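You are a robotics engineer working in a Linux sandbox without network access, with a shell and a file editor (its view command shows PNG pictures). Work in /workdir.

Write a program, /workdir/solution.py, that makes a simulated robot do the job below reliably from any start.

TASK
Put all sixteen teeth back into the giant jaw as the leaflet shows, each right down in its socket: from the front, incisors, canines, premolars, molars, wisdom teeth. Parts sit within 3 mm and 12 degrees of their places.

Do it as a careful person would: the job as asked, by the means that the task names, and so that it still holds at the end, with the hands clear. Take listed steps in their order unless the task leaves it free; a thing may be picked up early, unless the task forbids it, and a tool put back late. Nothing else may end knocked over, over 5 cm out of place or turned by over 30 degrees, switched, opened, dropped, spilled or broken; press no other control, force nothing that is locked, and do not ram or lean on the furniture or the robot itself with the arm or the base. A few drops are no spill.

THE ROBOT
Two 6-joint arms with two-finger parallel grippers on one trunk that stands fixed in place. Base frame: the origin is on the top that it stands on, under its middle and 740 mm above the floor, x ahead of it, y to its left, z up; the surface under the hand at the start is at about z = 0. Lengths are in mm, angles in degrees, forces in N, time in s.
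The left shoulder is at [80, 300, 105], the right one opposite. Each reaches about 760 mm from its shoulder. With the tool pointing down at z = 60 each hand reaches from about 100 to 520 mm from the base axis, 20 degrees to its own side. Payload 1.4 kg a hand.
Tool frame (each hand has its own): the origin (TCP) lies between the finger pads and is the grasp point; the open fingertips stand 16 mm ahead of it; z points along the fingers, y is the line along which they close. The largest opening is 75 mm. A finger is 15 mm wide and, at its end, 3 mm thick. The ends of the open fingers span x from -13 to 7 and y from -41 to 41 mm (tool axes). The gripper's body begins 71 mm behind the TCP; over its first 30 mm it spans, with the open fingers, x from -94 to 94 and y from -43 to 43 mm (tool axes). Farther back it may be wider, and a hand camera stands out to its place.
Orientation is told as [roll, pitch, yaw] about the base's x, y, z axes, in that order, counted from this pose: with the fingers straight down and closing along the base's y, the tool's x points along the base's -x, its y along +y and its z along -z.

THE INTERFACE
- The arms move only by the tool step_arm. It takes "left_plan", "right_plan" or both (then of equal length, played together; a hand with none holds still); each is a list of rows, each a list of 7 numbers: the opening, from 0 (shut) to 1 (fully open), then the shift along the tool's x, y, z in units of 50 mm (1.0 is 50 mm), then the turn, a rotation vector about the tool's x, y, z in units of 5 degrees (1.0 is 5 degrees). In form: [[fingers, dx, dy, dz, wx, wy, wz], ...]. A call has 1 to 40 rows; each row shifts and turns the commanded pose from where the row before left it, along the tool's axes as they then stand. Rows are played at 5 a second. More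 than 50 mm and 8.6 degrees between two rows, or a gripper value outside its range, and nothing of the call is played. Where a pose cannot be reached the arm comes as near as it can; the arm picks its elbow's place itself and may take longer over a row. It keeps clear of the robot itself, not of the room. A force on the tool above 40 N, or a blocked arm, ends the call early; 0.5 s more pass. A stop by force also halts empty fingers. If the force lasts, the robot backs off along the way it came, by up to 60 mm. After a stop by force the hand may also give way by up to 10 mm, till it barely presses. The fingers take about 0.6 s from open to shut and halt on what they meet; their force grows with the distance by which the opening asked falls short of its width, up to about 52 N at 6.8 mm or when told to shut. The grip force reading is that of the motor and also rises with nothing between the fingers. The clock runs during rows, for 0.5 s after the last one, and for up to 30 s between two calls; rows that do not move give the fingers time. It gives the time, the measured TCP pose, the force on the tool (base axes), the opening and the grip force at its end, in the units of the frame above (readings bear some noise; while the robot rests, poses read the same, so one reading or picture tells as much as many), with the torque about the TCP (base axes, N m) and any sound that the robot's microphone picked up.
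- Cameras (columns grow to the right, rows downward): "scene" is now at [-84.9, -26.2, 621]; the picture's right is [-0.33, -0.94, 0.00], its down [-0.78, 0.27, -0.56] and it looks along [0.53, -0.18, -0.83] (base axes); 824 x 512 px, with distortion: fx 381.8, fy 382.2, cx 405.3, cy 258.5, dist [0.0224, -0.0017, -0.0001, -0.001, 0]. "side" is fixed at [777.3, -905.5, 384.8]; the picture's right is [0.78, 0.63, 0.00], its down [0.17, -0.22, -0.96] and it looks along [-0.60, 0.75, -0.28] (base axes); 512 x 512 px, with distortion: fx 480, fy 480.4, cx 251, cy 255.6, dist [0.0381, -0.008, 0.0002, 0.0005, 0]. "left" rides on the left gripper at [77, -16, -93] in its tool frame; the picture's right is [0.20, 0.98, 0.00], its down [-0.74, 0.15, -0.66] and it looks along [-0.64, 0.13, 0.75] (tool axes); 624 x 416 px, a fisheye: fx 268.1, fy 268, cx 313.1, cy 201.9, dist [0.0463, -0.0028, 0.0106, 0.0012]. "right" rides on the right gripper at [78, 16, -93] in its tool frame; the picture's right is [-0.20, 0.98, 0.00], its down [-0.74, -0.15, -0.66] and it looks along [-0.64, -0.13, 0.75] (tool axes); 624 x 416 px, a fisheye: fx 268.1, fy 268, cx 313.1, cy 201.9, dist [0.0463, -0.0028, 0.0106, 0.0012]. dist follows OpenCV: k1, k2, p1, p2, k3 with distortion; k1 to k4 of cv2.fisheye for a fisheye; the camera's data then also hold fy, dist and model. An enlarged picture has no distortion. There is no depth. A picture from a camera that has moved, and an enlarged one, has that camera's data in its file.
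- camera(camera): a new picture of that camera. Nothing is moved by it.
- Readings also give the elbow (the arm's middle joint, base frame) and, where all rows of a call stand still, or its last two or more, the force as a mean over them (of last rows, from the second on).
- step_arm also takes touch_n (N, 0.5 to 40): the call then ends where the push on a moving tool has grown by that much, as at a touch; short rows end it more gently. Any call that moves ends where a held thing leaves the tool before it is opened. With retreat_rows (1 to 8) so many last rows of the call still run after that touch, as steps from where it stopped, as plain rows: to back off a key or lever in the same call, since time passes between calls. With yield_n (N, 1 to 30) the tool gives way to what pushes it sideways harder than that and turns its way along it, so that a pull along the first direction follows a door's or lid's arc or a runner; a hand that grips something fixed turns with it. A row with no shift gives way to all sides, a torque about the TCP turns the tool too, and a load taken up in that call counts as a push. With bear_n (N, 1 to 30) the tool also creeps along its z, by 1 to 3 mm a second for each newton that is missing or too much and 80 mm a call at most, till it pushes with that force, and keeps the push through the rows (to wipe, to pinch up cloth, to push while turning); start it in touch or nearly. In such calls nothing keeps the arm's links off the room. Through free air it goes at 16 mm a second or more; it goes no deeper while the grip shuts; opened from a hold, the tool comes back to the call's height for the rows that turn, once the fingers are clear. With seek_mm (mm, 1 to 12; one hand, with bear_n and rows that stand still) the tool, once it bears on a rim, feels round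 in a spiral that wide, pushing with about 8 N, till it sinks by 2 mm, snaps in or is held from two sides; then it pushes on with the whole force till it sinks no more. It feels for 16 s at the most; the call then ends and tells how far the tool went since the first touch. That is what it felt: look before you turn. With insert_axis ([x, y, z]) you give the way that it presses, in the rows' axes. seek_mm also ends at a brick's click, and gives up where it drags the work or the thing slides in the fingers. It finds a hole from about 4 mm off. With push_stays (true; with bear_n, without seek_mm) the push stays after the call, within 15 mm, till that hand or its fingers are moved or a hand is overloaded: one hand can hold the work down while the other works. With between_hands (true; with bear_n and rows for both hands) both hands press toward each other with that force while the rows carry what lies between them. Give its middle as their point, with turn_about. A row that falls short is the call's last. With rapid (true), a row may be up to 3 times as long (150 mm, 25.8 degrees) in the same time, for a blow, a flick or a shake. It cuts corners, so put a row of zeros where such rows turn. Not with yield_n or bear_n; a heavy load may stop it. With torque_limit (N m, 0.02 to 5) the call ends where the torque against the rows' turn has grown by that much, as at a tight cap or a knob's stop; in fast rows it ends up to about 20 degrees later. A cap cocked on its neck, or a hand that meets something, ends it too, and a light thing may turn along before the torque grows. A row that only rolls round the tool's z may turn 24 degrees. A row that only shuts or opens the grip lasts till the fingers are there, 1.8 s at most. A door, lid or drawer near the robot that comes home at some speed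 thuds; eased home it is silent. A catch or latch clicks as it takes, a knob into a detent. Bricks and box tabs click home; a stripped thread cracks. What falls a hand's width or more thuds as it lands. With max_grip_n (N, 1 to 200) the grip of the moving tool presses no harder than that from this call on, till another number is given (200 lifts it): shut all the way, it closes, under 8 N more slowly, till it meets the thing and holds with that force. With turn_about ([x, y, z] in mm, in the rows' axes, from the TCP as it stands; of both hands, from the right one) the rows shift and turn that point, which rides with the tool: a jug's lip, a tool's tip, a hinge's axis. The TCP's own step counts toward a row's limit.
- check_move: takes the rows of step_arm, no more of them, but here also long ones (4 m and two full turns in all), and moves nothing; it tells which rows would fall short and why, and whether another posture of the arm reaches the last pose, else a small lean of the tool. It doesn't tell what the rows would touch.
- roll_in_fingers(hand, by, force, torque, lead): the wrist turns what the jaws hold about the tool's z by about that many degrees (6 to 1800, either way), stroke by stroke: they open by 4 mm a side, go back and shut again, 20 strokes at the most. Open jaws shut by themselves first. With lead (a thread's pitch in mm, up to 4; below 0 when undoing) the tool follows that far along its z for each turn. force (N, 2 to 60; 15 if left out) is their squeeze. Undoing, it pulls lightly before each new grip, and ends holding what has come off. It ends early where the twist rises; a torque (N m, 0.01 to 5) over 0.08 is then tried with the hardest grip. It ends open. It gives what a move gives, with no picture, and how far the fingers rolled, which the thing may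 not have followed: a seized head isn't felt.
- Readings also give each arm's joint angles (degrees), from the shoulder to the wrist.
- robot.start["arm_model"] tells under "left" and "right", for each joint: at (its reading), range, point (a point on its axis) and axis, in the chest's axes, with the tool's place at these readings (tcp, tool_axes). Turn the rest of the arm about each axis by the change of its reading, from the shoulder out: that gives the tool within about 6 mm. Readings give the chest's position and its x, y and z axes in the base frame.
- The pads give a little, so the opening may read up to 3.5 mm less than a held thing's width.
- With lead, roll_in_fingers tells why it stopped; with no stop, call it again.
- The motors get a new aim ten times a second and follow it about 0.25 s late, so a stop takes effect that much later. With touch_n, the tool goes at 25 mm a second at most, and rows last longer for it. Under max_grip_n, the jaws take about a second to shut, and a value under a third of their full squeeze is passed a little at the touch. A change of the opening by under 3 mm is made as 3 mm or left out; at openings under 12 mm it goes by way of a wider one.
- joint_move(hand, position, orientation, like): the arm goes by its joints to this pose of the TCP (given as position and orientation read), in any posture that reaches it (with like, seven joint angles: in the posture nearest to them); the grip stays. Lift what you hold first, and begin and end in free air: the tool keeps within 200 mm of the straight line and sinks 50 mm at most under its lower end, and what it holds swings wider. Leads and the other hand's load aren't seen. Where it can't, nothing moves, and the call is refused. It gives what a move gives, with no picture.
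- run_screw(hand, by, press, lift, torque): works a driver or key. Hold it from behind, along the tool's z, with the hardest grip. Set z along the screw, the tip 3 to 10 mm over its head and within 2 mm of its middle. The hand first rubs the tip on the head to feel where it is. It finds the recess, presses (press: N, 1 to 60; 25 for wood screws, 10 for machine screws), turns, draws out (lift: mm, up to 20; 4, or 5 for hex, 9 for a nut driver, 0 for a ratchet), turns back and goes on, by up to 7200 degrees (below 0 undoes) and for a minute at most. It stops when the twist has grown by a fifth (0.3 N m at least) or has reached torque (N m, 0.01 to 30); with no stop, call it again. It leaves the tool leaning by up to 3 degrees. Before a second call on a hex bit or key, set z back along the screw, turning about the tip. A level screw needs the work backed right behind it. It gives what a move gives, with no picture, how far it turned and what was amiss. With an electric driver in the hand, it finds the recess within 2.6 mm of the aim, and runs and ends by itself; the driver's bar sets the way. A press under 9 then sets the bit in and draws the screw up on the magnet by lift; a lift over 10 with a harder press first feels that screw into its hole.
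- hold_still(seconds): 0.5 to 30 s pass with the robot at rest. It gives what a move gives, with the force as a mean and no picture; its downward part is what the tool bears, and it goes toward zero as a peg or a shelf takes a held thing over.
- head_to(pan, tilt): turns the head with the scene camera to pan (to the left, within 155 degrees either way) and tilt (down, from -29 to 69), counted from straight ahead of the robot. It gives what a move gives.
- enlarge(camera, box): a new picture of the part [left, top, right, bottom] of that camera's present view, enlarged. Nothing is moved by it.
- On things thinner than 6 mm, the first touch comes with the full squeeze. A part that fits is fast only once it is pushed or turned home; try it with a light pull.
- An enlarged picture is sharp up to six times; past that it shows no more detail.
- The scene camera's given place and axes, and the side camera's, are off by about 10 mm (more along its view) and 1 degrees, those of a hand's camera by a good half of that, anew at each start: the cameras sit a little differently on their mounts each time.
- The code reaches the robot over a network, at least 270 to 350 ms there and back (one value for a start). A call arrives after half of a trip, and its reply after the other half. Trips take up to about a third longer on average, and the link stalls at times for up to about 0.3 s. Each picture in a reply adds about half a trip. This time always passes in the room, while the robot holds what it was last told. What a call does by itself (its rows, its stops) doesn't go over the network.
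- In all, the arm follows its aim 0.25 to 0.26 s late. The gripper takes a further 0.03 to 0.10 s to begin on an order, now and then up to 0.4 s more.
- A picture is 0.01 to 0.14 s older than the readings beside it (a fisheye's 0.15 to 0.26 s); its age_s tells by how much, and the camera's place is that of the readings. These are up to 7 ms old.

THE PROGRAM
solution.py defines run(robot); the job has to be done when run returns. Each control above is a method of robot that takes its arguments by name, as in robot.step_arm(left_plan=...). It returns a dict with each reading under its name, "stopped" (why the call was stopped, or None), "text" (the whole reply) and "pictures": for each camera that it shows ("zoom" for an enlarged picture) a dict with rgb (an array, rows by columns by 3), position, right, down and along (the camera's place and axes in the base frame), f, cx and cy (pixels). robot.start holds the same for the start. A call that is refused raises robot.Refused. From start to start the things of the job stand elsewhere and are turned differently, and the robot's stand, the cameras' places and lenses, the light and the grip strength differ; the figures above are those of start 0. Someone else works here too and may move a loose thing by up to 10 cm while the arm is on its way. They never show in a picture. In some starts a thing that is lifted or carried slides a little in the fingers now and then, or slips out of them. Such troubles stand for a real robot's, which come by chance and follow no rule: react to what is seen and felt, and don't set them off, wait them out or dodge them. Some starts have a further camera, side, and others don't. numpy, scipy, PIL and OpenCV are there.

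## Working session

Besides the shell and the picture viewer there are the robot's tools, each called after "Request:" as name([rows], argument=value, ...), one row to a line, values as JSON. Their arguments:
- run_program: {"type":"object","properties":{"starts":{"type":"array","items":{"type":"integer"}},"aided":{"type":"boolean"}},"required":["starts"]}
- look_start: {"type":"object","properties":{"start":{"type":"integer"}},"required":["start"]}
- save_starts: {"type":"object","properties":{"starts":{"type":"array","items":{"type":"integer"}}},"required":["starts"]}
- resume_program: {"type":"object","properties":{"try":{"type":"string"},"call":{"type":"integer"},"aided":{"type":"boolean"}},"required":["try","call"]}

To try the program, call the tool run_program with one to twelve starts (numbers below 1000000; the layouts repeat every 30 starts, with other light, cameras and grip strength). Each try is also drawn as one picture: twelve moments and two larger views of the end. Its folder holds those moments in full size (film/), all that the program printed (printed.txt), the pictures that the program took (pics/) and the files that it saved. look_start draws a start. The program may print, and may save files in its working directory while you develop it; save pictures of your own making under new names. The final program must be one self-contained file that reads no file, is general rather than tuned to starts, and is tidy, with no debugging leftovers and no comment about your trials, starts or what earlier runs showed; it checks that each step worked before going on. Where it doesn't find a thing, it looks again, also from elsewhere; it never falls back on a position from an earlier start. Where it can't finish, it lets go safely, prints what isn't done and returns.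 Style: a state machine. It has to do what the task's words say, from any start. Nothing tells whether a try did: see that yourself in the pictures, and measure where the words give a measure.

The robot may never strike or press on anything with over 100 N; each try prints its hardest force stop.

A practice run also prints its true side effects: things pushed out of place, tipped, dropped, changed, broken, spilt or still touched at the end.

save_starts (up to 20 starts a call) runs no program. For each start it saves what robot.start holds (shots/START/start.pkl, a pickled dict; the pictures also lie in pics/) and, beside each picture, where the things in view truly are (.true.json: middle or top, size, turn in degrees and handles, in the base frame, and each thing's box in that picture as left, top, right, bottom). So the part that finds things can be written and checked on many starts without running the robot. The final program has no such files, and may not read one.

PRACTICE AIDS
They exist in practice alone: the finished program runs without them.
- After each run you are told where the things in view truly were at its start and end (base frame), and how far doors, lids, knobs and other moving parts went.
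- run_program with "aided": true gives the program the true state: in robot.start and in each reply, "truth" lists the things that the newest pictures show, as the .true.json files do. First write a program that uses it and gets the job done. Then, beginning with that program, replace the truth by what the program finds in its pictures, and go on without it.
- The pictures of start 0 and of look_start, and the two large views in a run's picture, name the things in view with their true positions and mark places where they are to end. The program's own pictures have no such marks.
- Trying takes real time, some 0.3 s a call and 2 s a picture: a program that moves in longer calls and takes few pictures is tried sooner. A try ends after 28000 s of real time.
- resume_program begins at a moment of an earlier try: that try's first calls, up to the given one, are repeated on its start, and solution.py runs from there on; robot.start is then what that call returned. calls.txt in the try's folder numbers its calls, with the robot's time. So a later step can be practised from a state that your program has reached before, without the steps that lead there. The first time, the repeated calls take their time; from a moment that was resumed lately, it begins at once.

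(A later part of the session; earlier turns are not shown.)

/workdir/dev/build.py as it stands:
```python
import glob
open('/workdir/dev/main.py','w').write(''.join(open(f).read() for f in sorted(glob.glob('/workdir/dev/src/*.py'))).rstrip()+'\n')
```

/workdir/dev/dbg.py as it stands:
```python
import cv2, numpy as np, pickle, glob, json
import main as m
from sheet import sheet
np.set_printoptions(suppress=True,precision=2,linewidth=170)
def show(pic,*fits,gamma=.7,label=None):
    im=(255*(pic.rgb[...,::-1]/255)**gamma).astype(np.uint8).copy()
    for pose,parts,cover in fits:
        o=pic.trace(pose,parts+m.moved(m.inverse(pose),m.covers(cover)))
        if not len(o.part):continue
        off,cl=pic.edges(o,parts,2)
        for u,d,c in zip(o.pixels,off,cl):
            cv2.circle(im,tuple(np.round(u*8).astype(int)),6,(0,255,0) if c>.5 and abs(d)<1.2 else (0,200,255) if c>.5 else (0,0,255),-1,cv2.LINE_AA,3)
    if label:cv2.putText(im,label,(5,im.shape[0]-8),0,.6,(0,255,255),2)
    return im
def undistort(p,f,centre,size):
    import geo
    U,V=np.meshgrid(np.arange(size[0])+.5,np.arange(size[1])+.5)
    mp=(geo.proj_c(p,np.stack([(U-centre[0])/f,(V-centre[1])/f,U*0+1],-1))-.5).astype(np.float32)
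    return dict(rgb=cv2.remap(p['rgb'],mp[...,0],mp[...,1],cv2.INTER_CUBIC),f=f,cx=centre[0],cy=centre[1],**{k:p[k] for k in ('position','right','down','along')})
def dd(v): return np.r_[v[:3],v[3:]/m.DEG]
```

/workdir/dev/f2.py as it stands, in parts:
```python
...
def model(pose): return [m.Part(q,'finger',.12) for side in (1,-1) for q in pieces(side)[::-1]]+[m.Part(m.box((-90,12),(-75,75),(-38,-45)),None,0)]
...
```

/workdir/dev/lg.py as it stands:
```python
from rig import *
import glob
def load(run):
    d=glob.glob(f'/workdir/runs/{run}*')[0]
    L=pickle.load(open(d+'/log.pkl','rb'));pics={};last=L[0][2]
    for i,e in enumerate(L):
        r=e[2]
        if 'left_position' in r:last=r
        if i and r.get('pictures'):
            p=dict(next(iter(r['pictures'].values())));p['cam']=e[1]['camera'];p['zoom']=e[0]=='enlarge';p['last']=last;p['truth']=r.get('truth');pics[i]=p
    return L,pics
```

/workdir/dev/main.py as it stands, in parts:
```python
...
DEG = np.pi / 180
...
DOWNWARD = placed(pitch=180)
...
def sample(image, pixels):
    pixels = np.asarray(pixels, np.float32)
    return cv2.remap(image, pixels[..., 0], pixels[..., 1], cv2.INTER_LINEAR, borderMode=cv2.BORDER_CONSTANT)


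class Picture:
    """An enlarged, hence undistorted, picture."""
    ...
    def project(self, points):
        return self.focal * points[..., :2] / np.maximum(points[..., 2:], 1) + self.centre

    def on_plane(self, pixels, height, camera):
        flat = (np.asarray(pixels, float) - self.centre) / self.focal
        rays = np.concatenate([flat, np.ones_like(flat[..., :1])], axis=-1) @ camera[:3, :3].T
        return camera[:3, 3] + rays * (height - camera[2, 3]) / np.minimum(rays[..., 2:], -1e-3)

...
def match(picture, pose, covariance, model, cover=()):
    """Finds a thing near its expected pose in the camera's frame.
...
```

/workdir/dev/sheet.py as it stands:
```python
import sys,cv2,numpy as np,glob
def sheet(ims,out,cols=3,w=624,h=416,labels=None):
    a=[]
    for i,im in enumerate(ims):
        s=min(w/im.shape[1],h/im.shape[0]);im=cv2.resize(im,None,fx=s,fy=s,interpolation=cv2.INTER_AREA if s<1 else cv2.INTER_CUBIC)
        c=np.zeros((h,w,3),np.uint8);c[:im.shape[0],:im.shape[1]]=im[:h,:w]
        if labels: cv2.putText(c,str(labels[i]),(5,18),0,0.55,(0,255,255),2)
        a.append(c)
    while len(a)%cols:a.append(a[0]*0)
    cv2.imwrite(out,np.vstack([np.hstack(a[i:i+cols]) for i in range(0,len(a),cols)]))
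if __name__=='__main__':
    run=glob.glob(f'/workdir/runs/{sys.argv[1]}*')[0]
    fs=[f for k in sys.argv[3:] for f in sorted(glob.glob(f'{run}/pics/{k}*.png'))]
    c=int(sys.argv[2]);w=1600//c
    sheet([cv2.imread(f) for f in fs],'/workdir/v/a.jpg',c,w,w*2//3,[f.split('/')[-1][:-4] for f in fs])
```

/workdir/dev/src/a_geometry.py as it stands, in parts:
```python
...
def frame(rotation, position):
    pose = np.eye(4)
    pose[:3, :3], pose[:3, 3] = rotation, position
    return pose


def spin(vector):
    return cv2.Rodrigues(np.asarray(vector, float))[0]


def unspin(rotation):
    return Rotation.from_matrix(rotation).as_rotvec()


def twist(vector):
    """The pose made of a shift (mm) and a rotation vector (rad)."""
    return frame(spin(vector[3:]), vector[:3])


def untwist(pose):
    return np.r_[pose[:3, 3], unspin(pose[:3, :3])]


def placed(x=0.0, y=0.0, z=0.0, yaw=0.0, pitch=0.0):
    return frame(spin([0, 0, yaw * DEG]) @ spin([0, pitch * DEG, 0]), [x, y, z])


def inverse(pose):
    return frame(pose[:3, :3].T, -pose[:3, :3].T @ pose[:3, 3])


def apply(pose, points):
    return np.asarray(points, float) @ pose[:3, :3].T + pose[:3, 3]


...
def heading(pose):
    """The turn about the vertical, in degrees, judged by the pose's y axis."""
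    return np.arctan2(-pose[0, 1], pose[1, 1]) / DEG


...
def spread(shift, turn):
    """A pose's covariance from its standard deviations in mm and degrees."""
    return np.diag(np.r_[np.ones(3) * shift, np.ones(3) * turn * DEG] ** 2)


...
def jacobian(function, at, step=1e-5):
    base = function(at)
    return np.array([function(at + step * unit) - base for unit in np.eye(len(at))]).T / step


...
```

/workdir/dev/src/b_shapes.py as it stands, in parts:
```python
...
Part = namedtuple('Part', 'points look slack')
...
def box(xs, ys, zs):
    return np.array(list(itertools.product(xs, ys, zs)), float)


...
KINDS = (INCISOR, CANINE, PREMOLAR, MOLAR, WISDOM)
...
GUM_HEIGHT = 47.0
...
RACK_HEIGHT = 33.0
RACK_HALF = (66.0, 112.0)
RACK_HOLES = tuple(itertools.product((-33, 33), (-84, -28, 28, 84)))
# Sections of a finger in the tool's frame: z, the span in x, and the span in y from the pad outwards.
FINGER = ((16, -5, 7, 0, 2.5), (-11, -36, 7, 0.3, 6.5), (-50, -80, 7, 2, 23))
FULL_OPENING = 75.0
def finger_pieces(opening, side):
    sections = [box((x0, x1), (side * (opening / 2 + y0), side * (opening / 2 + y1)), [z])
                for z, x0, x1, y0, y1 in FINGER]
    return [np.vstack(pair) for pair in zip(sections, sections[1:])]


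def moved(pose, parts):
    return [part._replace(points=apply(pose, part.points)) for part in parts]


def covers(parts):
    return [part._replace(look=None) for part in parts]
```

View /workdir/v/a.jpg

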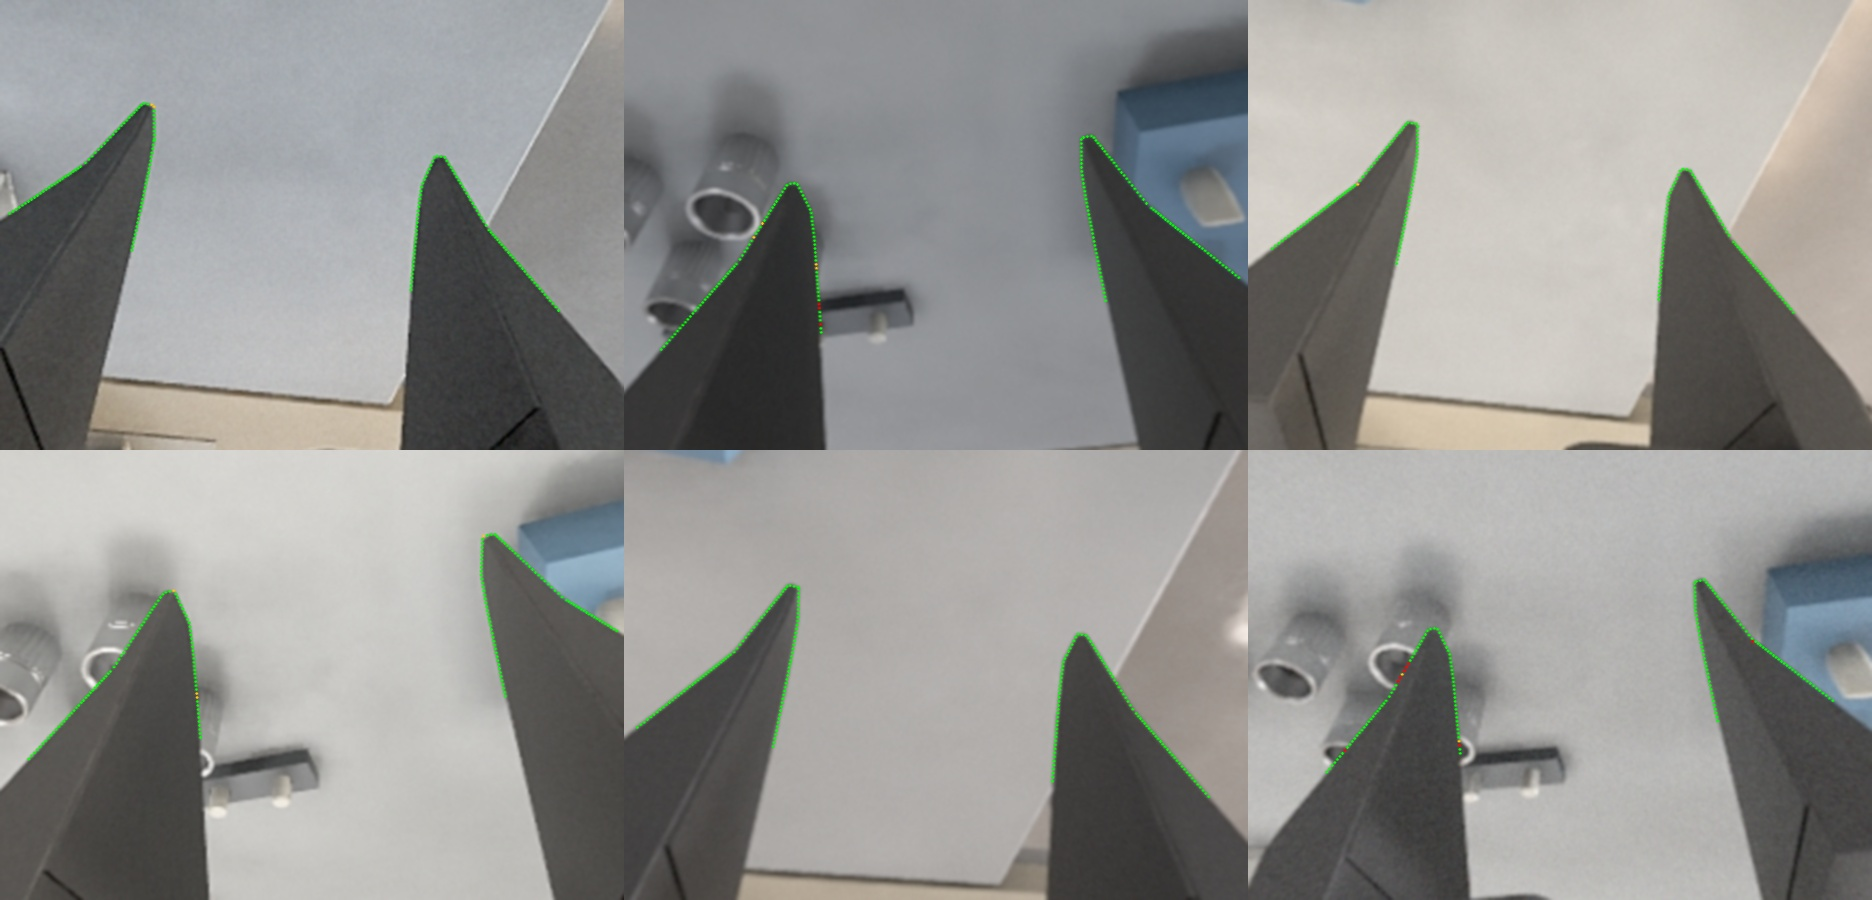

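```bash
cd /workdir/dev; python - <<'EOF'
import json,glob,numpy as np
for s in range(30):
    t=json.load(open(f'../shots/{s}/pics/000_scene.true.json')) if glob.glob(f'../shots/{s}/pics/000_scene.true.json') else json.load(open(glob.glob(f'../shots/{s}/pics/*scene*.true.json')[0]))
    if s==0: print(type(t), json.dumps(t)[:1200])
    L=t if isinstance(t,list) else t.get('things',t)
    print(s,[(x['name'],x.get('centre') or x.get('top')) for x in L if 'tooth' not in x['name']])
EOF
python - <<'EOF'
import sys;sys.path.insert(0,'/workdir/dev')
from lg import *
L,P=load('007')
print(L[0][2].keys()); print(L[0][2]['arm_model']['right']); print(L[0][2]['text'][:1500])
for e in L[1:]:
    if e[2].get('stopped'): print(e[0],e[2]['stopped'],'|',e[2]['text'][:700]);print()
print({k:v for k,v in P[1].items() if k not in('rgb','last','truth')},P[1]['rgb'].shape, L[1][1])
print({k:v for k,v in P[14].items() if k not in('rgb','last','truth')},P[14]['rgb'].shape, L[14][1])
print(L[14][2]['text'])
print(P[14]['truth'])
EOF
```

```text
<class 'dict'> {"time_s": 0.0, "things": [{"name": "premolar tooth", "centre": [287.0, 196.0, 32.0], "size": [21.0, 24.0, 50.0], "yaw": -90.0, "tilt": 0, "foot_top_z": [7.0, 57.0], "box": [187, 304, 204, 321]}, {"name": "incisor tooth", "centre": [287.0, 140.0, 34.0], "size": [17.0, 17.0, 54.0], "yaw": -90.0, "tilt": 0, "foot_top_z": [7.0, 61.0], "box": [222, 296, 238, 310]}, {"name": "molar tooth", "centre": [287.0, 84.0, 31.0], "size": [33.0, 30.0, 48.0], "yaw": -90.0, "tilt": 0, "foot_top_z": [7.0, 55.0], "box": [255, 284, 276, 304]}, {"name": "canine tooth", "centre": [287.0, 28.0, 37.0], "size": [20.0, 22.0, 59.0], "yaw": -90.0, "tilt": 0, "foot_top_z": [7.0, 66.0], "box": [291, 277, 305, 293]}, {"name": "molar tooth", "centre": [353.0, 196.0, 31.0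], "size": [33.0, 30.0, 48.0], "yaw": -90.0, "tilt": 0, "foot_top_z": [7.0, 55.0], "box": [183, 271, 206, 290]}, {"name": "wisdom tooth", "centre": [353.0, 140.0, 30.0], "size": [28.0, 27.0, 46.0], "yaw": -90.0, "tilt": 0, "foot_top_z": [7.0, 53.0], "box": [219, 263, 237, 280]}, {"name": "incisor tooth", "centre": [353.0, 84.0, 34.0], "size": [17.0, 17.0, 54.0], "yaw": -90.0, "tilt": 0, "foot_top_z": [7.0, 61.0], "box": [253, 256, 266, 270]}, {"nam
0 []
1 []
2 []
3 []
4 []
5 []
6 []
7 []
8 []
9 []
10 []
11 []
12 []
13 []
14 []
15 []
16 []
17 []
18 []
19 []
20 []
21 []
22 []
23 []
24 []
25 []
26 []
27 []
28 []
29 []
dict_keys(['stopped', 'text', 'time_s', 'left_position', 'left_orientation', 'left_wrist_force', 'left_moment', 'left_grip_width', 'left_grasp_force', 'left_joint angles', 'left_elbow', 'right_position', 'right_orientation', 'right_wrist_force', 'right_moment', 'right_grip_width', 'right_grasp_force', 'right_joint angles', 'right_elbow', 'chest position', 'chest axes', 'head pan, tilt', 'truth', 'pictures', 'arm_model'])
{'at': [-60.39, 21.78, 0.0, 80.11, 77.13, 90.2, -60.23], 'range': [[-148.0, 173.0], [-88.0, 118.0], [0.0, 0.0], [2.0, 175.0], [-88.0, 88.0], [2.0, 178.0], [-118.0, 118.0]], 'point': [[60.0, -300.0, -40.9], [69.9, -317.4, 0.0], [69.9, -317.4, 0.0], [118.3, -402.6, 245.2], [242.9, -621.7, 253.4], [263.0, -657.2, 180.1], [243.7, -623.4, 144.1]], 'axis': [[0.0, 0.0, 1.0], [0.8694, 0.4941, 0.0], [0.0, 0.0, 0.0], [0.8694, 0.4941, 0.0], [0.8694, 0.4941, 0.0], [-0.494, 0.8693, -0.0169], [0.0054, -0.0164, -0.9999]], 'slides': [False, False, False, False, False, False, False], 'tcp': [200.4, -625.5, 12.9], 'tool_axes': [[-1.0, 0.0027, -0.0055], [0.0028, 0.9999, -0.0164], [0.0054, -0.0164, -0.9999]]}
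time_s: 0.0
left_position: [398.1, 296.2, 112.5]
left_orientation: [-0.4, 1.0, 0.1]
left_wrist_force: [0.1, 0.3, 0.6]
left_moment: [-0.01, 0.01, 0.02]
left_grip_width: 74.9
left_grasp_force: 0.1
left_joint angles: [0.4, 25.6, 0.0, 76.2, 79.2, 89.6, 0.5]
left_elbow: [193.9, 299.2, 343.0]
right_position: [200.4, -625.6, 117.8]
right_orientation: [-0.9, -0.3, -0.2]
right_wrist_force: [1.0, 0.2, 0.4]
right_moment: [-0.04, 0.04, -0.01]
right_grip_width: 74.9
right_grasp_force: 0.1
right_joint angles: [-60.4, 21.8, 0.0, 80.1, 77.1, 90.2, -60.2]
right_elbow: [117.9, -402.9, 350.0]
chest position: [0.0, -0.1, 105.1]
chest axes: [[1.0, 0.0, 0.0], [0.0, 1.0, 0.0], [0.0, 0.0, 1.0]]
head pan, tilt: [-13.9, 57.2]
step_arm stopped in row 15 (right hand): the force on the tool changed by as much as was asked; the commanded pose now lies on the row's line, as far along as the tool got | time_s: 179.8
left_position: [229.3, 328.9, 108.1]
left_orientation: [0.0, 0.2, 0.1]
left_wrist_force: [0.5, 0.6, -0.3]
left_moment: [0.01, -0.01, 0.02]
left_grip_width: 0.0
left_grasp_force: 45.6
left_joint angles: [-7.7, -12.2, 0.0, 119.4, 73.0, 90.0, -7.6]
left_elbow: [24.0, 294.9, 362.9]
right_position: [351.5, -459.7, 64.8]
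right_orientation: [0.1, -0.2, -90.2]
right_wrist_force: [-1.2, -0.1, 0.4]
right_moment: [-0.01, 0.01, -0.01]
right_grip_width: 21.1
right_grasp_force: 16.4
right_joint angles: [-34.9, 19.3, 0.0, 95.6, 64.9, 90.1, 55.3]
right_elbow: [147.9, -361.2, 354.0]
right joints allow a turn about the tool's z of: [60.0, -180.0]
chest position: [0.0, -0.1, 105.1]
chest axes: [[

step_arm stopped in row 15 (right hand): the force on the tool changed by as much as was asked; the commanded pose now lies on the row's line, as far along as the tool got | time_s: 214.3
left_position: [229.2, 328.9, 108.0]
left_orientation: [0.0, 0.2, 0.1]
left_wrist_force: [0.1, 0.2, -0.7]
left_moment: [-0.02, 0.02, -0.03]
left_grip_width: 0.0
left_grasp_force: 45.6
left_joint angles: [-7.7, -12.2, 0.0, 119.4, 73.0, 90.0, -7.6]
left_elbow: [24.0, 294.9, 362.9]
right_position: [286.1, -347.3, 61.8]
right_orientation: [-0.4, 0.6, -89.9]
right_wrist_force: [0.3, -0.2, 0.6]
right_moment: [0.04, 0.0, 0.04]
right_grip_width: 16.0
right_grasp_force: 16.2
right_joint angles: [-22.3, -3.6, 0.0, 122.8, 61.4, 89.6, 67.6]
right_elbow: [63.0, -301.1, 369.1]
right joints allow a turn about the tool's z of: [50.0, -200.0]
chest position: [0.0, -0.1, 105.1]
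chest axes: [[1.0

{'position': array([-84.2, -18.7, 619.3]), 'right': array([-0.24, -0.97,  0.  ]), 'down': array([-0.82,  0.2 , -0.54]), 'along': array([ 0.53, -0.13, -0.84]), 'f': 2124.8, 'cx': 235.1, 'cy': 228.7, 'age_s': 0.129, 'cam': 'scene', 'zoom': True} (511, 824, 3) {'camera': 'scene', 'box': [392, 220, 478, 306]}
{'position': array([  92.3, -464.4,  203.8]), 'right': array([ 0.2 ,  0.98, -0.  ]), 'down': array([ 0.74, -0.15,  0.66]), 'along': array([ 0.64, -0.13, -0.76]), 'f': 525.4, 'cx': 320.4, 'cy': 210.0, 'age_s': 0.206, 'cam': 'right', 'zoom': True} (624, 624, 3) {'camera': 'right', 'box': [180, 110, 440, 370]}
1.96 times; it has an f, cx and cy of its own
[{'name': 'premolar tooth', 'centre': [287.0, 196.0, 32.0], 'size': [21.0, 24.0, 50.0], 'yaw': -90.0, 'tilt': 0, 'foot_top_z': [7.0, 57.0]}, {'name': 'incisor tooth', 'centre': [287.0, 140.0, 34.0], 'size': [17.0, 17.0, 54.0], 'yaw': -90.0, 'tilt': 0, 'foot_top_z': [7.0, 61.0]}, {'name': 'molar tooth', 'centre': [287.0, 84.0, 31.0], 'size': [33.0, 30.0, 48.0], 'yaw': -90.0, 'tilt': 0, 'foot_top_z': [7.0, 55.0]}, {'name': 'canine tooth', 'centre': [287.0, 28.0, 37.0], 'size': [20.0, 22.0, 59.0], 'yaw': -90.0, 'tilt': 0, 'foot_top_z': [7.0, 66.0]}, {'name': 'molar tooth', 'centre': [353.0, 196.0, 31.0], 'size': [33.0, 30.0, 48.0], 'yaw': -90.0, 'tilt': 0, 'foot_top_z': [7.0, 55.0]}, {'name': 'wisdom tooth', 'centre': [353.0, 140.0, 30.0], 'size': [28.0, 27.0, 46.0], 'yaw': -90.0, 'tilt': 0, 'foot_top_z': [7.0, 53.0]}, {'name': 'incisor tooth', 'centre': [353.0, 84.0, 34.0], 'size': [17.0, 17.0, 54.0], 'yaw': -90.0, 'tilt': 0, 'foot_top_z': [7.0, 61.0]}, {'name': 'premolar tooth', 'centre': [353.0, 28.0, 32.0], 'size': [21.0, 24.0, 50.0], 'yaw': -90.0, 'tilt': 0, 'foot_top_z': [7.0, 57.0]}, {'name': 'incisor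 tooth', 'centre': [287.0, -348.0, 34.0], 'size': [17.0, 17.0, 54.0], 'yaw': -90.0, 'tilt': 0, 'foot_top_z': [7.0, 61.0]}, {'name': 'molar tooth', 'centre': [287.0, -404.0, 31.0], 'size': [33.0, 30.0, 48.0], 'yaw': -90.0, 'tilt': 0, 'foot_top_z': [7.0, 55.0]}, {'name': 'premolar tooth', 'centre': [287.0, -460.0, 32.0], 'size': [21.0, 24.0, 50.0], 'yaw': -90.0, 'tilt': 0, 'foot_top_z': [7.0, 57.0]}, {'name': 'incisor tooth', 'centre': [287.0, -516.0, 34.0], 'size': [17.0, 17.0, 54.0], 'yaw': -90.0, 'tilt': 0, 'foot_top_z': [7.0, 61.0]}, {'name': 'wisdom tooth', 'centre': [353.0, -348.0, 30.0], 'size': [28.0, 27.0, 46.0], 'yaw': -90.0, 'tilt': 0, 'foot_top_z': [7.0, 53.0]}, {'name': 'premolar tooth', 'centre': [353.0, -404.0, 32.0], 'size': [21.0, 24.0, 50.0], 'yaw': -90.0, 'tilt': 0, 'foot_top_z': [7.0, 57.0]}, {'name': 'canine tooth', 'centre': [353.0, -460.0, 37.0], 'size': [20.0, 22.0, 59.0], 'yaw': -90.0, 'tilt': 0, 'foot_top_z': [7.0, 66.0]}, {'name': 'molar tooth', 'centre': [353.0, -516.0, 31.0], 'size': [33.0, 30.0, 48.0], 'yaw': -90.0, 'tilt': 0, 'foot_top_z': [7.0, 55.0]}]
```

```bash
cd /workdir/dev; python - <<'EOF'
p='src/b_shapes.py';s=open(p).read()
s=s.replace("FINGER = ((16, -5, 7, 0, 2.5), (-11, -36, 7, 0.3, 6.5), (-50, -80, 7, 2, 23))","FINGER = ((16, -4.1, 6.6, 0.3, 2.95), (-11.3, -29.5, 6.7, 1.07, 7.9), (-62, -95, 6.7, 4, 29.2))")
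open(p,'w').write(s)
EOF
cat > src/d_things.py <<'EOF'
# ------------------------------------------------------------------------------------------ things


class Tooth:
    """A tooth, with its pose on its holder: the jaw, a rack or the table."""

    def __init__(self, kind, holder, pose):
        self.kind, self.holder, self.pose = kind, holder, pose
        self.site = None

    def parts(self):
        return [Part(self.kind.root, 'root', 0.15), Part(self.kind.crown, 'crown', 0.15)]


class Site:
    """A socket of the jaw or a hole of a rack."""

    def __init__(self, holder, pose, kind):
        self.holder, self.pose, self.kind = holder, pose, kind
        self.tooth = None


class Holder:
    """Something flat that holds teeth. Its estimated pose is kept up to date by the Estimator."""

    def __init__(self, pose):
        self.pose = self.surveyed = pose
        self.sites, self.loose = [], []

    def teeth(self):
        return [site.tooth for site in self.sites if site.tooth] + self.loose

    def body(self):
        return []

    def slabs(self):
        return []

    def parts(self, view, without=None):
        """All that a camera should see of it, from back to front."""
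        eye = inverse(view)[:3, 3]
        parts = self.body() + [Part(apply(site.pose, site.kind.rim), 'hole', 0.15)
                               for site in self.sites if site.kind and not site.tooth]
        for tooth in sorted(self.teeth(), key=lambda tooth: -np.linalg.norm((tooth.pose[:3, 3] - eye)[:2])):
            if tooth is not without:
                parts += moved(tooth.pose, [Part(tooth.kind.crown, 'crown', 0.3)] if tooth.site else covers(tooth.parts()))
        return parts


class Jaw(Holder):
    def __init__(self, pose):
        super().__init__(pose)
        self.sites = [Site(self, placed(x, side * y, 0, -90 - side * turn), kind)
                      for kind, x, y, turn in ARCH for side in (-1, 1)]

    def slabs(self):
        return [np.vstack([apply(site.pose, box((-24, 24), (-20, 20), [0])) for site in self.sites])]

    def backdrop(self):
        """The space behind the jaw that is left to the leaflet, as a slope made of steps."""
        return [box((102 + 0.36 * z, 260), (-420, 520), [z + 8 - GUM_HEIGHT]) for z in range(0, 300, 8)]


class Rack(Holder):
    def __init__(self, pose):
        super().__init__(pose)
        self.sites = [Site(self, placed(x, y, 0, -90), None) for x, y in RACK_HOLES]

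    def slabs(self):
        return [box(*((-half, half) for half in RACK_HALF), [0])]

    def body(self):
        return [Part(box(*((-half, half) for half in RACK_HALF), (-RACK_HEIGHT, 0)), 'rack', 0.4)]


class Relief:
    """How high things stand at each square millimetre of the work top."""

    CORNER = np.array([-100, -900])

    def __init__(self, slabs):
        self.heights = np.zeros((1700, 900), np.float32)
        for points in sorted(slabs, key=lambda points: points[:, 2].max()):
            hull = cv2.convexHull(np.round(points[:, :2] - self.CORNER).astype(np.int32))
            cv2.fillConvexPoly(self.heights, hull, float(points[:, 2].max()))

    def gap(self, points):
        """The least height of the points over what lies under them."""
        cells = np.clip(np.round(points[:, :2] - self.CORNER).astype(int), 0, np.array(self.heights.shape[::-1]) - 1)
        return (points[:, 2] - self.heights[cells[:, 1], cells[:, 0]]).min()


def hand_points(opening):
    """Points all over the side of the gripper that may touch something, in the tool's frame."""
    points = [box(np.linspace(-94, 94, 24), np.linspace(-43, 43, 12), (-71, -101))]
    for z in np.r_[16:-12:-3, -14:-70:-6]:
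        thickness = np.interp(-z, [-section[0] for section in FINGER], [section[4] for section in FINGER])
        back = max(-5 - 1.15 * (16 - z), -94)
        across = opening / 2 + np.linspace(0, thickness, 3)
        points.append(box(np.linspace(back, 7, int((7 - back) / 4) + 2), np.r_[across, -across], [z]))
    return np.vstack(points)


EOF
cat > src/e_arm.py <<'EOF'
# -------------------------------------------------------------------------------------------- arms


class Chain:
    """The joints of an arm; angles are in rad."""

    def __init__(self, model, chest):
        self.used = [i for i, axis in enumerate(model['axis']) if np.any(axis)]
        self.rest = np.array(model['at'])[self.used] * DEG
        self.low, self.high = np.array(model['range'])[self.used].T * DEG
        self.points = apply(chest, model['point'])[self.used]
        self.axes = np.array(model['axis'])[self.used] @ chest[:3, :3].T
        self.axes /= np.linalg.norm(self.axes, axis=1, keepdims=True)
        self.tool = chest @ frame(Rotation.from_matrix(np.array(model['tool_axes']).T).as_matrix(), model['tcp'])

    def links(self, angles):
        poses = [np.eye(4)]
        for axis, point, angle in zip(self.axes, self.points, angles - self.rest):
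            turn = spin(axis * angle)
            poses.append(poses[-1] @ frame(turn, point - turn @ point))
        return np.array(poses)

    def forward(self, angles):
        return self.links(angles)[-1] @ self.tool

    def bearing(self, position):
        way = position - self.points[0]
        return np.arctan2(way[1], way[0])

    def solve(self, goal, margin=0.0):
        """The joint angles for a pose, within the ranges less a margin, and whether they reach it."""
        low, high = self.low + margin * DEG, self.high - margin * DEG
        bearing = self.bearing(goal[:3, 3])
        roll = (bearing - heading(goal) * DEG + np.pi) % (2 * np.pi) - np.pi
        angles = np.clip([bearing, 0.4, 1.5, 1.1, np.pi / 2, roll], low, high)
        scale, last = np.array([1, 1, 1, 200, 200, 200]), np.inf
        for count in range(30):
            links = self.links(angles)
            pose = links[-1] @ self.tool
            error = scale * np.r_[goal[:3, 3] - pose[:3, 3], unspin(goal[:3, :3] @ pose[:3, :3].T)]
            miss = np.linalg.norm(error)
            if miss < 0.3 or (count > 3 and miss > 0.97 * last):
                break
            axes = np.einsum('nij,nj->ni', links[:-1, :3, :3], self.axes)
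            points = np.einsum('nij,nj->ni', links[:-1, :3, :3], self.points) + links[:-1, :3, 3]
            slopes = np.hstack([np.cross(axes, pose[:3, 3] - points), axes]) * scale
            step = np.linalg.solve(slopes @ slopes.T + 25 * np.eye(6), slopes @ error)
            angles, last = np.clip(angles + step * min(1, 0.4 / np.abs(step).max()), low, high), miss
        return angles, miss < 1


def between(start, goal, share):
    """A pose on the way; the hand swings round by the front, where its wrist can follow."""
    yaws = heading(start), heading(goal)
    first, last = (placed(yaw=-yaw)[:3, :3] @ pose[:3, :3] for yaw, pose in zip(yaws, (start, goal)))
    turn = placed(yaw=yaws[0] + share * (yaws[1] - yaws[0]))[:3, :3] @ first @ spin(share * unspin(first.T @ last))
    return frame(turn, start[:3, 3] + share * (goal[:3, 3] - start[:3, 3]))


def apart(first, second):
    change = untwist(inverse(first) @ second)
    return np.linalg.norm(change[:3]), np.linalg.norm(change[3:]) / DEG


class Arm:
    """Moves one arm. All its poses are as the motors read them, not as they truly are."""

    def __init__(self, robot, name):
        self.robot, self.name = robot, name
        start = robot.start
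        self.chain = Chain(start['arm_model'][name], frame(np.array(start['chest axes']).T, start['chest position']))
        self.read(start)
        self.aim, self.opening = self.pose, FULL_OPENING
        self.travelled = 0.0
        self.told_mount = self.mount = None

    def read(self, reply):
        turn = Rotation.from_euler('xyz', reply[self.name + '_orientation'], degrees=True).as_matrix()
        self.pose = frame(turn, reply[self.name + '_position']) @ DOWNWARD
        self.angles = np.array(reply[self.name + '_joint angles'])[self.chain.used] * DEG
        self.width = reply[self.name + '_grip_width']

    def play(self, aims, **options):
        """Sends the arm through the aims, a row for each; tells why it was stopped, if it was."""
        for first in range(0, len(aims), 40):
            rows, before = [], self.pose
            for aim in aims[first:first + 40]:
                step = untwist(inverse(self.aim) @ aim)
                rows.append([self.opening / FULL_OPENING, *(step[:3] / 50).tolist(), *(step[3:] / DEG / 5).tolist()])
                self.aim = aim
            reply = self.robot.step_arm(**{self.name + '_plan': rows}, **options)
            self.read(reply)
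            self.travelled += np.dot(apart(before, self.pose), (1, 2.5))
            if reply['stopped']:
                self.aim = self.pose
                return reply['stopped']
        return None

    def line(self, start, goal, stride):
        shift, turn = apart(start, goal)
        turn = max(turn, abs(heading(goal) - heading(start)))
        count = int(max(shift / stride, turn / 6.5)) + 1
        return [between(start, goal, (k + 1) / count) for k in range(count)]

    def move(self, *goals, stride=28, **options):
        """Goes through the goals on straight lines and comes to rest."""
        aims = []
        for start, goal in zip((self.aim,) + goals, goals):
            aims += self.line(start, goal, stride)
        return self.play(aims + aims[-1:], **options)

    def glide(self, goal, reach=9.0, tolerance=0.7, tries=3, **options):
        """Goes straight to the goal in short calls, each making up for the soft joints' error so far."""
        offset = np.r_[self.aim[:3, 3] - self.pose[:3, 3], unspin(self.aim[:3, :3] @ self.pose[:3, :3].T)]
        for point in self.line(self.pose, goal, reach) + [goal] * tries:
            aim = frame(spin(offset[3:]) @ point[:3, :3], point[:3, 3] + offset[:3])
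            stopped = self.move(aim, stride=4, **options)
            if stopped:
                return stopped
            error = np.r_[point[:3, 3] - self.pose[:3, 3], unspin(point[:3, :3] @ self.pose[:3, :3].T)]
            offset = np.clip(offset + error * [0.9, 0.9, 0.9, 0.5, 0.5, 0.5], -LARGEST_OFFSET, LARGEST_OFFSET)
            if point is goal and np.linalg.norm(error[:3]) < tolerance:
                break
        return None

    def set_fingers(self, opening, rows=3, **options):
        self.opening = float(np.clip(opening, 0, FULL_OPENING))
        return self.play([self.aim] * rows, **options)

    def within_reach(self, pose):
        """The pose, with the fingers tipped away from the shoulder as far as the wrist needs it."""
        bearing = self.chain.bearing(pose[:3, 3])
        for angle in range(0, 41, 4):
            turn = spin(np.array([np.sin(bearing), -np.cos(bearing), 0]) * angle * DEG)
            tipped = frame(turn @ pose[:3, :3], pose[:3, 3])
            if self.chain.solve(tipped, margin=1.5)[1]:
                return tipped
        return pose

    def look(self, view):
        """A picture from the hand's camera; its place also renews the arm's reading."""
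        picture = Picture(self.robot.enlarge(camera=self.name, box=list(view))['pictures']['zoom'])
        if self.told_mount is None:
            self.told_mount = inverse(self.pose) @ picture.pose
        self.pose = picture.pose @ inverse(self.told_mount)
        return picture

    def fingers(self):
        """The fingers' pieces in the tool's frame: those behind a held tooth, and those before it."""
        behind, before = [], []
        for side in (-1, 1):
            pieces = [Part(points, 'finger', 0.15) for points in finger_pieces(self.width, side)]
            (before if side * (self.told_mount if self.mount is None else self.mount)[1, 3] > self.width / 2
             else behind).extend(pieces)
        return behind, before


LARGEST_OFFSET = np.r_[7, 7, 8, np.full(3, 2 * DEG)]


class Estimator:
    """A Kalman filter for the errors of the arms' readings and of the holders' surveyed poses.

    An arm's errors are an offset of each joint, an offset of the tool, and a passing one that
    fades as the arm moves on.
    """

    ARM = np.r_[np.full(6, 2 * DEG), np.full(3, 2.0), np.full(3, 1.2 * DEG)]
    PASSING = np.r_[np.full(3, 1.0), np.full(3, 0.3 * DEG)]
    HOLDER = np.r_[5, 5, 1.0, 0.3 * DEG, 0.3 * DEG, 1.2 * DEG]
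    SHARED_SHIFT = 14.0

    def __init__(self, arms, holders):
        self.holders, self.slots, deviations = holders, {}, []
        for owner in [*arms, *holders]:
            mine = np.r_[self.ARM, self.PASSING] if owner in arms else self.HOLDER
            self.slots[owner] = len(deviations) + np.arange(len(mine))
            deviations.extend(mine)
        self.state, self.covariance = np.zeros(len(deviations)), np.diag(np.square(deviations))
        for axis in (0, 1):
            shared = [self.slots[holder][axis] for holder in holders]
            self.covariance[np.ix_(shared, shared)] += self.SHARED_SHIFT ** 2

    def true_pose(self, arm, pose, angles, state=None):
        errors = (self.state if state is None else state)[self.slots[arm]]
        bend = arm.chain.forward(angles + errors[:6]) @ inverse(arm.chain.forward(angles))
        return bend @ pose @ twist(errors[6:12] + errors[12:])

    def tool(self, arm):
        return self.true_pose(arm, arm.pose, arm.angles)

    def reading(self, arm, goal):
        """What the arm will read when its tool is truly at the goal."""
        pose = goal
        for _ in range(3):
            pose = pose @ inverse(self.true_pose(arm, pose, arm.chain.solve(pose)[0])) @ goal
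        return pose

    def holder_pose(self, holder, state):
        if holder not in self.slots:
            return holder.pose
        errors = state[self.slots[holder]]
        return frame(spin(errors[3:]) @ holder.surveyed[:3, :3], holder.surveyed[:3, 3] + errors[:3])

    def view(self, arm, holder, state):
        return inverse(self.true_pose(arm, arm.pose, arm.angles, state) @ arm.mount) @ self.holder_pose(holder, state)

    def expect(self, arm, holder):
        """The holder's pose as the hand's camera should see it, its covariance, and its slopes."""
        passing, kept = self.slots[arm][12:], np.exp(-arm.travelled / 250 - 0.03)
        arm.travelled = 0.0
        self.state[passing] *= kept
        self.covariance[passing] *= kept
        self.covariance[:, passing] *= kept
        self.covariance[passing, passing] += (1 - kept ** 2) * self.PASSING ** 2
        view = self.view(arm, holder, self.state)
        slopes = jacobian(lambda state: untwist(inverse(view) @ self.view(arm, holder, state)), self.state)
        return view, slopes @ self.covariance @ slopes.T, slopes

    def learn(self, arm, holder, expected, found):
        _, covariance, slopes = expected
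        gain = self.covariance @ slopes.T @ np.linalg.inv(covariance)
        for _ in range(3):
            self.state = self.state + gain @ untwist(inverse(self.view(arm, holder, self.state)) @ found.pose)
        self.covariance = self.covariance - gain @ (covariance - found.covariance) @ gain.T
        for other in self.holders:
            other.pose = self.holder_pose(other, self.state)


EOF
cat > src/f_survey.py <<'EOF'
# ------------------------------------------------------------------------------------------ survey

MAP_CORNER, MAP_SIZE, MAP_CELL = np.array([40.0, -760.0]), (290, 640), 2.0


def plan_view(picture, height):
    """The picture laid onto a level plane, with its colour cast taken out."""
    cells = np.dstack(np.meshgrid(*map(np.arange, MAP_SIZE)))
    points = np.dstack([MAP_CORNER + MAP_CELL * cells, np.full(cells.shape[:2], height)])
    rgb = sample(picture.rgb, picture.project(apply(inverse(picture.pose), points)))
    return rgb / np.median(rgb[rgb.any(axis=2)], axis=0) + 0.05


def likely_places(mask, pieces, height, turns, count):
    """The poses at which a shape made of convex pieces covers the mask best."""
    places = []
    for yaw in turns:
        shape = np.zeros((181, 181), np.float32)
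        for points in pieces:
            corners = apply(placed(yaw=yaw), points)[:, :2] / MAP_CELL + 90
            cv2.fillConvexPoly(shape, cv2.convexHull(np.round(corners).astype(np.int32)), 1.0)
        around = cv2.dilate(shape, np.ones((25, 25))) - cv2.dilate(shape, np.ones((7, 7)))
        score = cv2.filter2D(mask.astype(np.float32), -1, shape / shape.sum() - around / around.sum(),
                             borderType=cv2.BORDER_CONSTANT)
        for _ in range(count):
            _, best, _, cell = cv2.minMaxLoc(score)
            places.append((best, placed(*(MAP_CORNER + MAP_CELL * np.array(cell)), height, yaw)))
            cv2.circle(score, cell, 50, -1.0, -1)
    chosen = []
    for best, pose in sorted(places, key=lambda place: -place[0]):
        if best > 0.25 and all(apart(pose, other)[0] > 100 for other in chosen):
            chosen.append(pose)
    return chosen[:count]


def jaw_places(picture):
    red, green, blue = np.moveaxis(plan_view(picture, GUM_HEIGHT - 10), 2, 0)
    gum = [apply(site.pose, box((-20, 20), (-17, 17), [0])) for site in Jaw(np.eye(4)).sites]
    return likely_places((red > 1.35 * green) & (red > 1.2 * blue) & (blue > 0.8 * green), gum, GUM_HEIGHT,
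                         range(-180, 180, 6), 3)


def rack_places(picture):
    red, green, blue = np.moveaxis(plan_view(picture, RACK_HEIGHT / 2), 2, 0)
    return likely_places((blue > 1.3 * red) & (green > 1.1 * red), Rack(np.eye(4)).slabs(), RACK_HEIGHT,
                         range(-90, 90, 6), 4)


def view_box(picture, points):
    """The part of a picture to enlarge so that it shows these points."""
    pixels = picture.project(apply(inverse(picture.pose), points))
    size = np.array(picture.shape[::-1])
    low = np.clip(pixels.min(axis=0), 0, size - 20)
    return np.r_[low, np.clip(pixels.max(axis=0), low + 20, size)].astype(int).tolist()


def fit_holder(picture, holder, shift, turn):
    """Corrects a holder's pose from a picture of the head camera, keeping its known height."""
    found = match(picture, inverse(picture.pose) @ holder.pose, spread(shift, np.array([1.2, 1.2, turn])), holder.parts)
    pose = picture.pose @ found.pose
    middle = picture.on_plane(picture.project(found.pose[:3, 3]), holder.pose[2, 3], picture.pose)
    holder.pose = holder.surveyed = placed(*middle, heading(pose))
    return found


def fit_crown(picture, view, kind, shift, turn, cover=()):
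    crown = [Part(kind.crown, 'crown', 0.15)]
    return match(picture, view, spread(shift, turn), lambda pose: crown, cover)


def survey_rack(picture, rack):
    """Finds out which kind of tooth stands in each hole; tells whether this is a rack at all."""
    found = fit_holder(picture, rack, 8, 4)
    if found.support < 0.4:
        return False
    for shift in (2.5, 1.0):
        for site in rack.sites:
            fits = [fit_crown(picture, found.pose @ site.pose, kind, shift, 1.0).support for kind in KINDS]
            site.kind = KINDS[np.argmax(fits)] if max(fits) > 0.5 else None
            site.tooth = site.kind and Tooth(site.kind, rack, site.pose)
            if site.tooth:
                site.tooth.site = site
        found = fit_holder(picture, rack, 6, 1.5)
    return len(rack.teeth()) > 1


EOF
python build.py
cat > s1.py <<'EOF'
from dbg import *
import time
ims=[]
for s in range(30):
    d=pickle.load(open(f'../shots/{s}/start.pkl','rb'))
    pic=m.Picture(d['pictures']['scene']);t=time.time()
    J=m.jaw_places(pic);R=m.rack_places(pic)
    f=lambda P:[(int(p[0,3]),int(p[1,3]),int(m.heading(p))) for p in P]
    print(s,'jaw',f(J),'racks',f(R),round(time.time()-t,2))
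    if s<12:
        v=m.plan_view(pic,20);ims.append(np.rot90(np.clip(v[...,::-1]*140,0,255).astype(np.uint8)))
sheet(ims,'../v/a.jpg',3,640,290)
EOF
python s1.py
```

```text
0 jaw [(298, -148, 0), (320, -298, -174), (274, -6, 29)] racks [(324, 128, 0), (314, -422, 0), (306, -530, -6), (308, 228, 0)] 0.81
1 jaw [(290, -148, 0), (312, -298, -174), (264, -6, 29)] racks [(310, -426, 0), (310, 132, 6), (308, 232, 6), (302, -534, -6)] 0.72
2 jaw [(282, -160, 0), (382, -174, 162), (300, -306, -174)] racks [(306, 106, 0), (298, -428, 0), (304, 6, 0), (308, 206, 0)] 0.78
3 jaw [(288, -164, 0), (310, -314, -174), (260, -24, 29)] racks [(310, 108, 0), (306, -442, 0), (304, 208, 6), (298, -552, -6)] 0.79
4 jaw [(290, -142, 0), (316, -294, -174), (394, -152, 168)] racks [(312, -420, 0), (312, 136, 6), (310, 236, 6), (304, -530, -6)] 0.79
5 jaw [(296, -144, 0), (322, -296, -174), (412, -124, -54)] racks [(316, 132, 0), (316, -422, 0), (302, 232, 0), (310, -532, -6)] 0.77
6 jaw [(302, -174, 0), (328, -326, -174), (272, -34, 29)] racks [(322, 98, 6), (348, -394, 59), (318, 198, 6), (318, -2, -6)] 0.75
7 jaw [(290, -172, 0), (312, -320, -174), (260, -32, 29)] racks [(312, 98, 0), (334, -390, 72), (306, 200, 6), (308, -2, -6)] 0.73
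8 jaw [(280, -152, 0), (378, -132, -54), (302, -302, -174)] racks [(300, 118, 0), (304, -358, 72), (292, 218, 6), (302, 18, 0)] 0.76
9 jaw [(308, -162, 0), (332, -314, -174), (280, -22, 29)] racks [(328, 108, 0), (332, -440, 0), (322, 210, 6), (324, -548, -6)] 0.67
10 jaw [(312, -162, 0), (344, -314, -174), (292, -20, 29)] racks [(322, 116, 0), (326, -438, 0), (320, 216, 0), (316, -556, -6)] 0.67
11 jaw [(306, -168, 0), (338, -320, -174), (288, -28, 29)] racks [(326, 110, 0), (318, -448, -6), (324, 210, 0), (312, -560, -6)] 0.69
12 jaw [(312, -152, 0), (342, -304, -174), (412, -172, 156)] racks [(326, 128, 6), (328, -430, -6), (322, 228, 6), (326, -542, -6)] 0.75
13 jaw [(292, -142, 0), (318, -294, -174), (264, 0, 29)] racks [(310, 136, 0), (330, -360, 66), (306, 236, 6), (320, 36, 6)] 0.68
14 jaw [(286, -152, 0), (304, -298, -174), (254, -14, 29)] racks [(308, 116, 0), (304, -424, 0), (310, 16, 0), (310, 216, 0)] 0.7
15 jaw [(310, -174, 0), (342, -328, -174), (408, -152, -36)] racks [(330, 100, 6), (354, -402, 59), (324, 200, 6), (328, -2, -6)] 0.57
16 jaw [(292, -162, 0), (318, -312, -174), (262, -22, 29)] racks [(310, 108, 6), (314, -434, 0), (308, -554, -6), (306, 208, 6)] 0.8
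17 jaw [(302, -166, 0), (328, -316, -174), (278, -26, 29)] racks [(316, 112, 0), (320, -444, 0), (314, 212, 0), (312, -554, -6)] 0.71
18 jaw [(284, -152, 0), (304, -300, -174), (256, -10, 29)] racks [(302, -428, 0), (306, 126, 0), (294, -536, -6), (302, 26, -6)] 0.75
19 jaw [(286, -146, 0), (390, -118, -48), (304, -292, -174)] racks [(308, 112, 0), (306, -410, 0), (308, 214, 0), (308, 10, 0)] 0.65
20 jaw [(308, -150, 0), (334, -302, -174), (282, -8, 29)] racks [(330, 124, 0), (322, -428, -12), (324, 224, 6), (322, -540, -6)] 0.64
21 jaw [(292, -158, 0), (322, -310, -174), (390, -180, 48)] racks [(306, 120, 6), (320, -436, 6), (302, 220, 6), (312, -550, -6)] 0.73
22 jaw [(294, -158, 0), (314, -306, -174), (262, -18, 29)] racks [(314, 110, 0), (338, -372, 72), (310, 210, 6), (310, 10, -6)] 0.78
23 jaw [(290, -128, 0), (314, -278, -174), (264, 14, 29)] racks [(306, 146, 6), (316, -404, 0), (298, 246, 6), (308, -512, -6)] 0.78
24 jaw [(302, -156, 0), (330, -308, -174), (274, -14, 29)] racks [(320, 122, 0), (328, -436, 0), (314, 222, 6), (320, -544, -6)] 0.79
25 jaw [(302, -150, 0), (330, -302, -174), (282, -6, 29)] racks [(320, 132, 6), (346, -372, 72), (314, 232, 0), (340, 34, 12)] 0.78
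26 jaw [(284, -160, 0), (308, -312, -174), (260, -18, 29)] racks [(308, 120, 0), (304, -440, 0), (296, -550, -6), (288, 218, 0)] 0.82
27 jaw [(306, -156, 0), (332, -308, -174), (282, -16, 29)] racks [(314, 122, 0), (350, -376, 59), (312, 222, 0), (344, 24, 24)] 0.79
28 jaw [(290, -170, 0), (400, -190, 59), (318, -320, -174)] racks [(308, 98, 0), (316, -448, 6), (300, 198, 6), (312, -560, -6)] 0.81
29 jaw [(306, -152, 0), (334, -304, -174), (280, -12, 29)] racks [(314, 126, 0), (328, -430, 0), (312, 226, 0), (320, -540, -6)] 0.79
```

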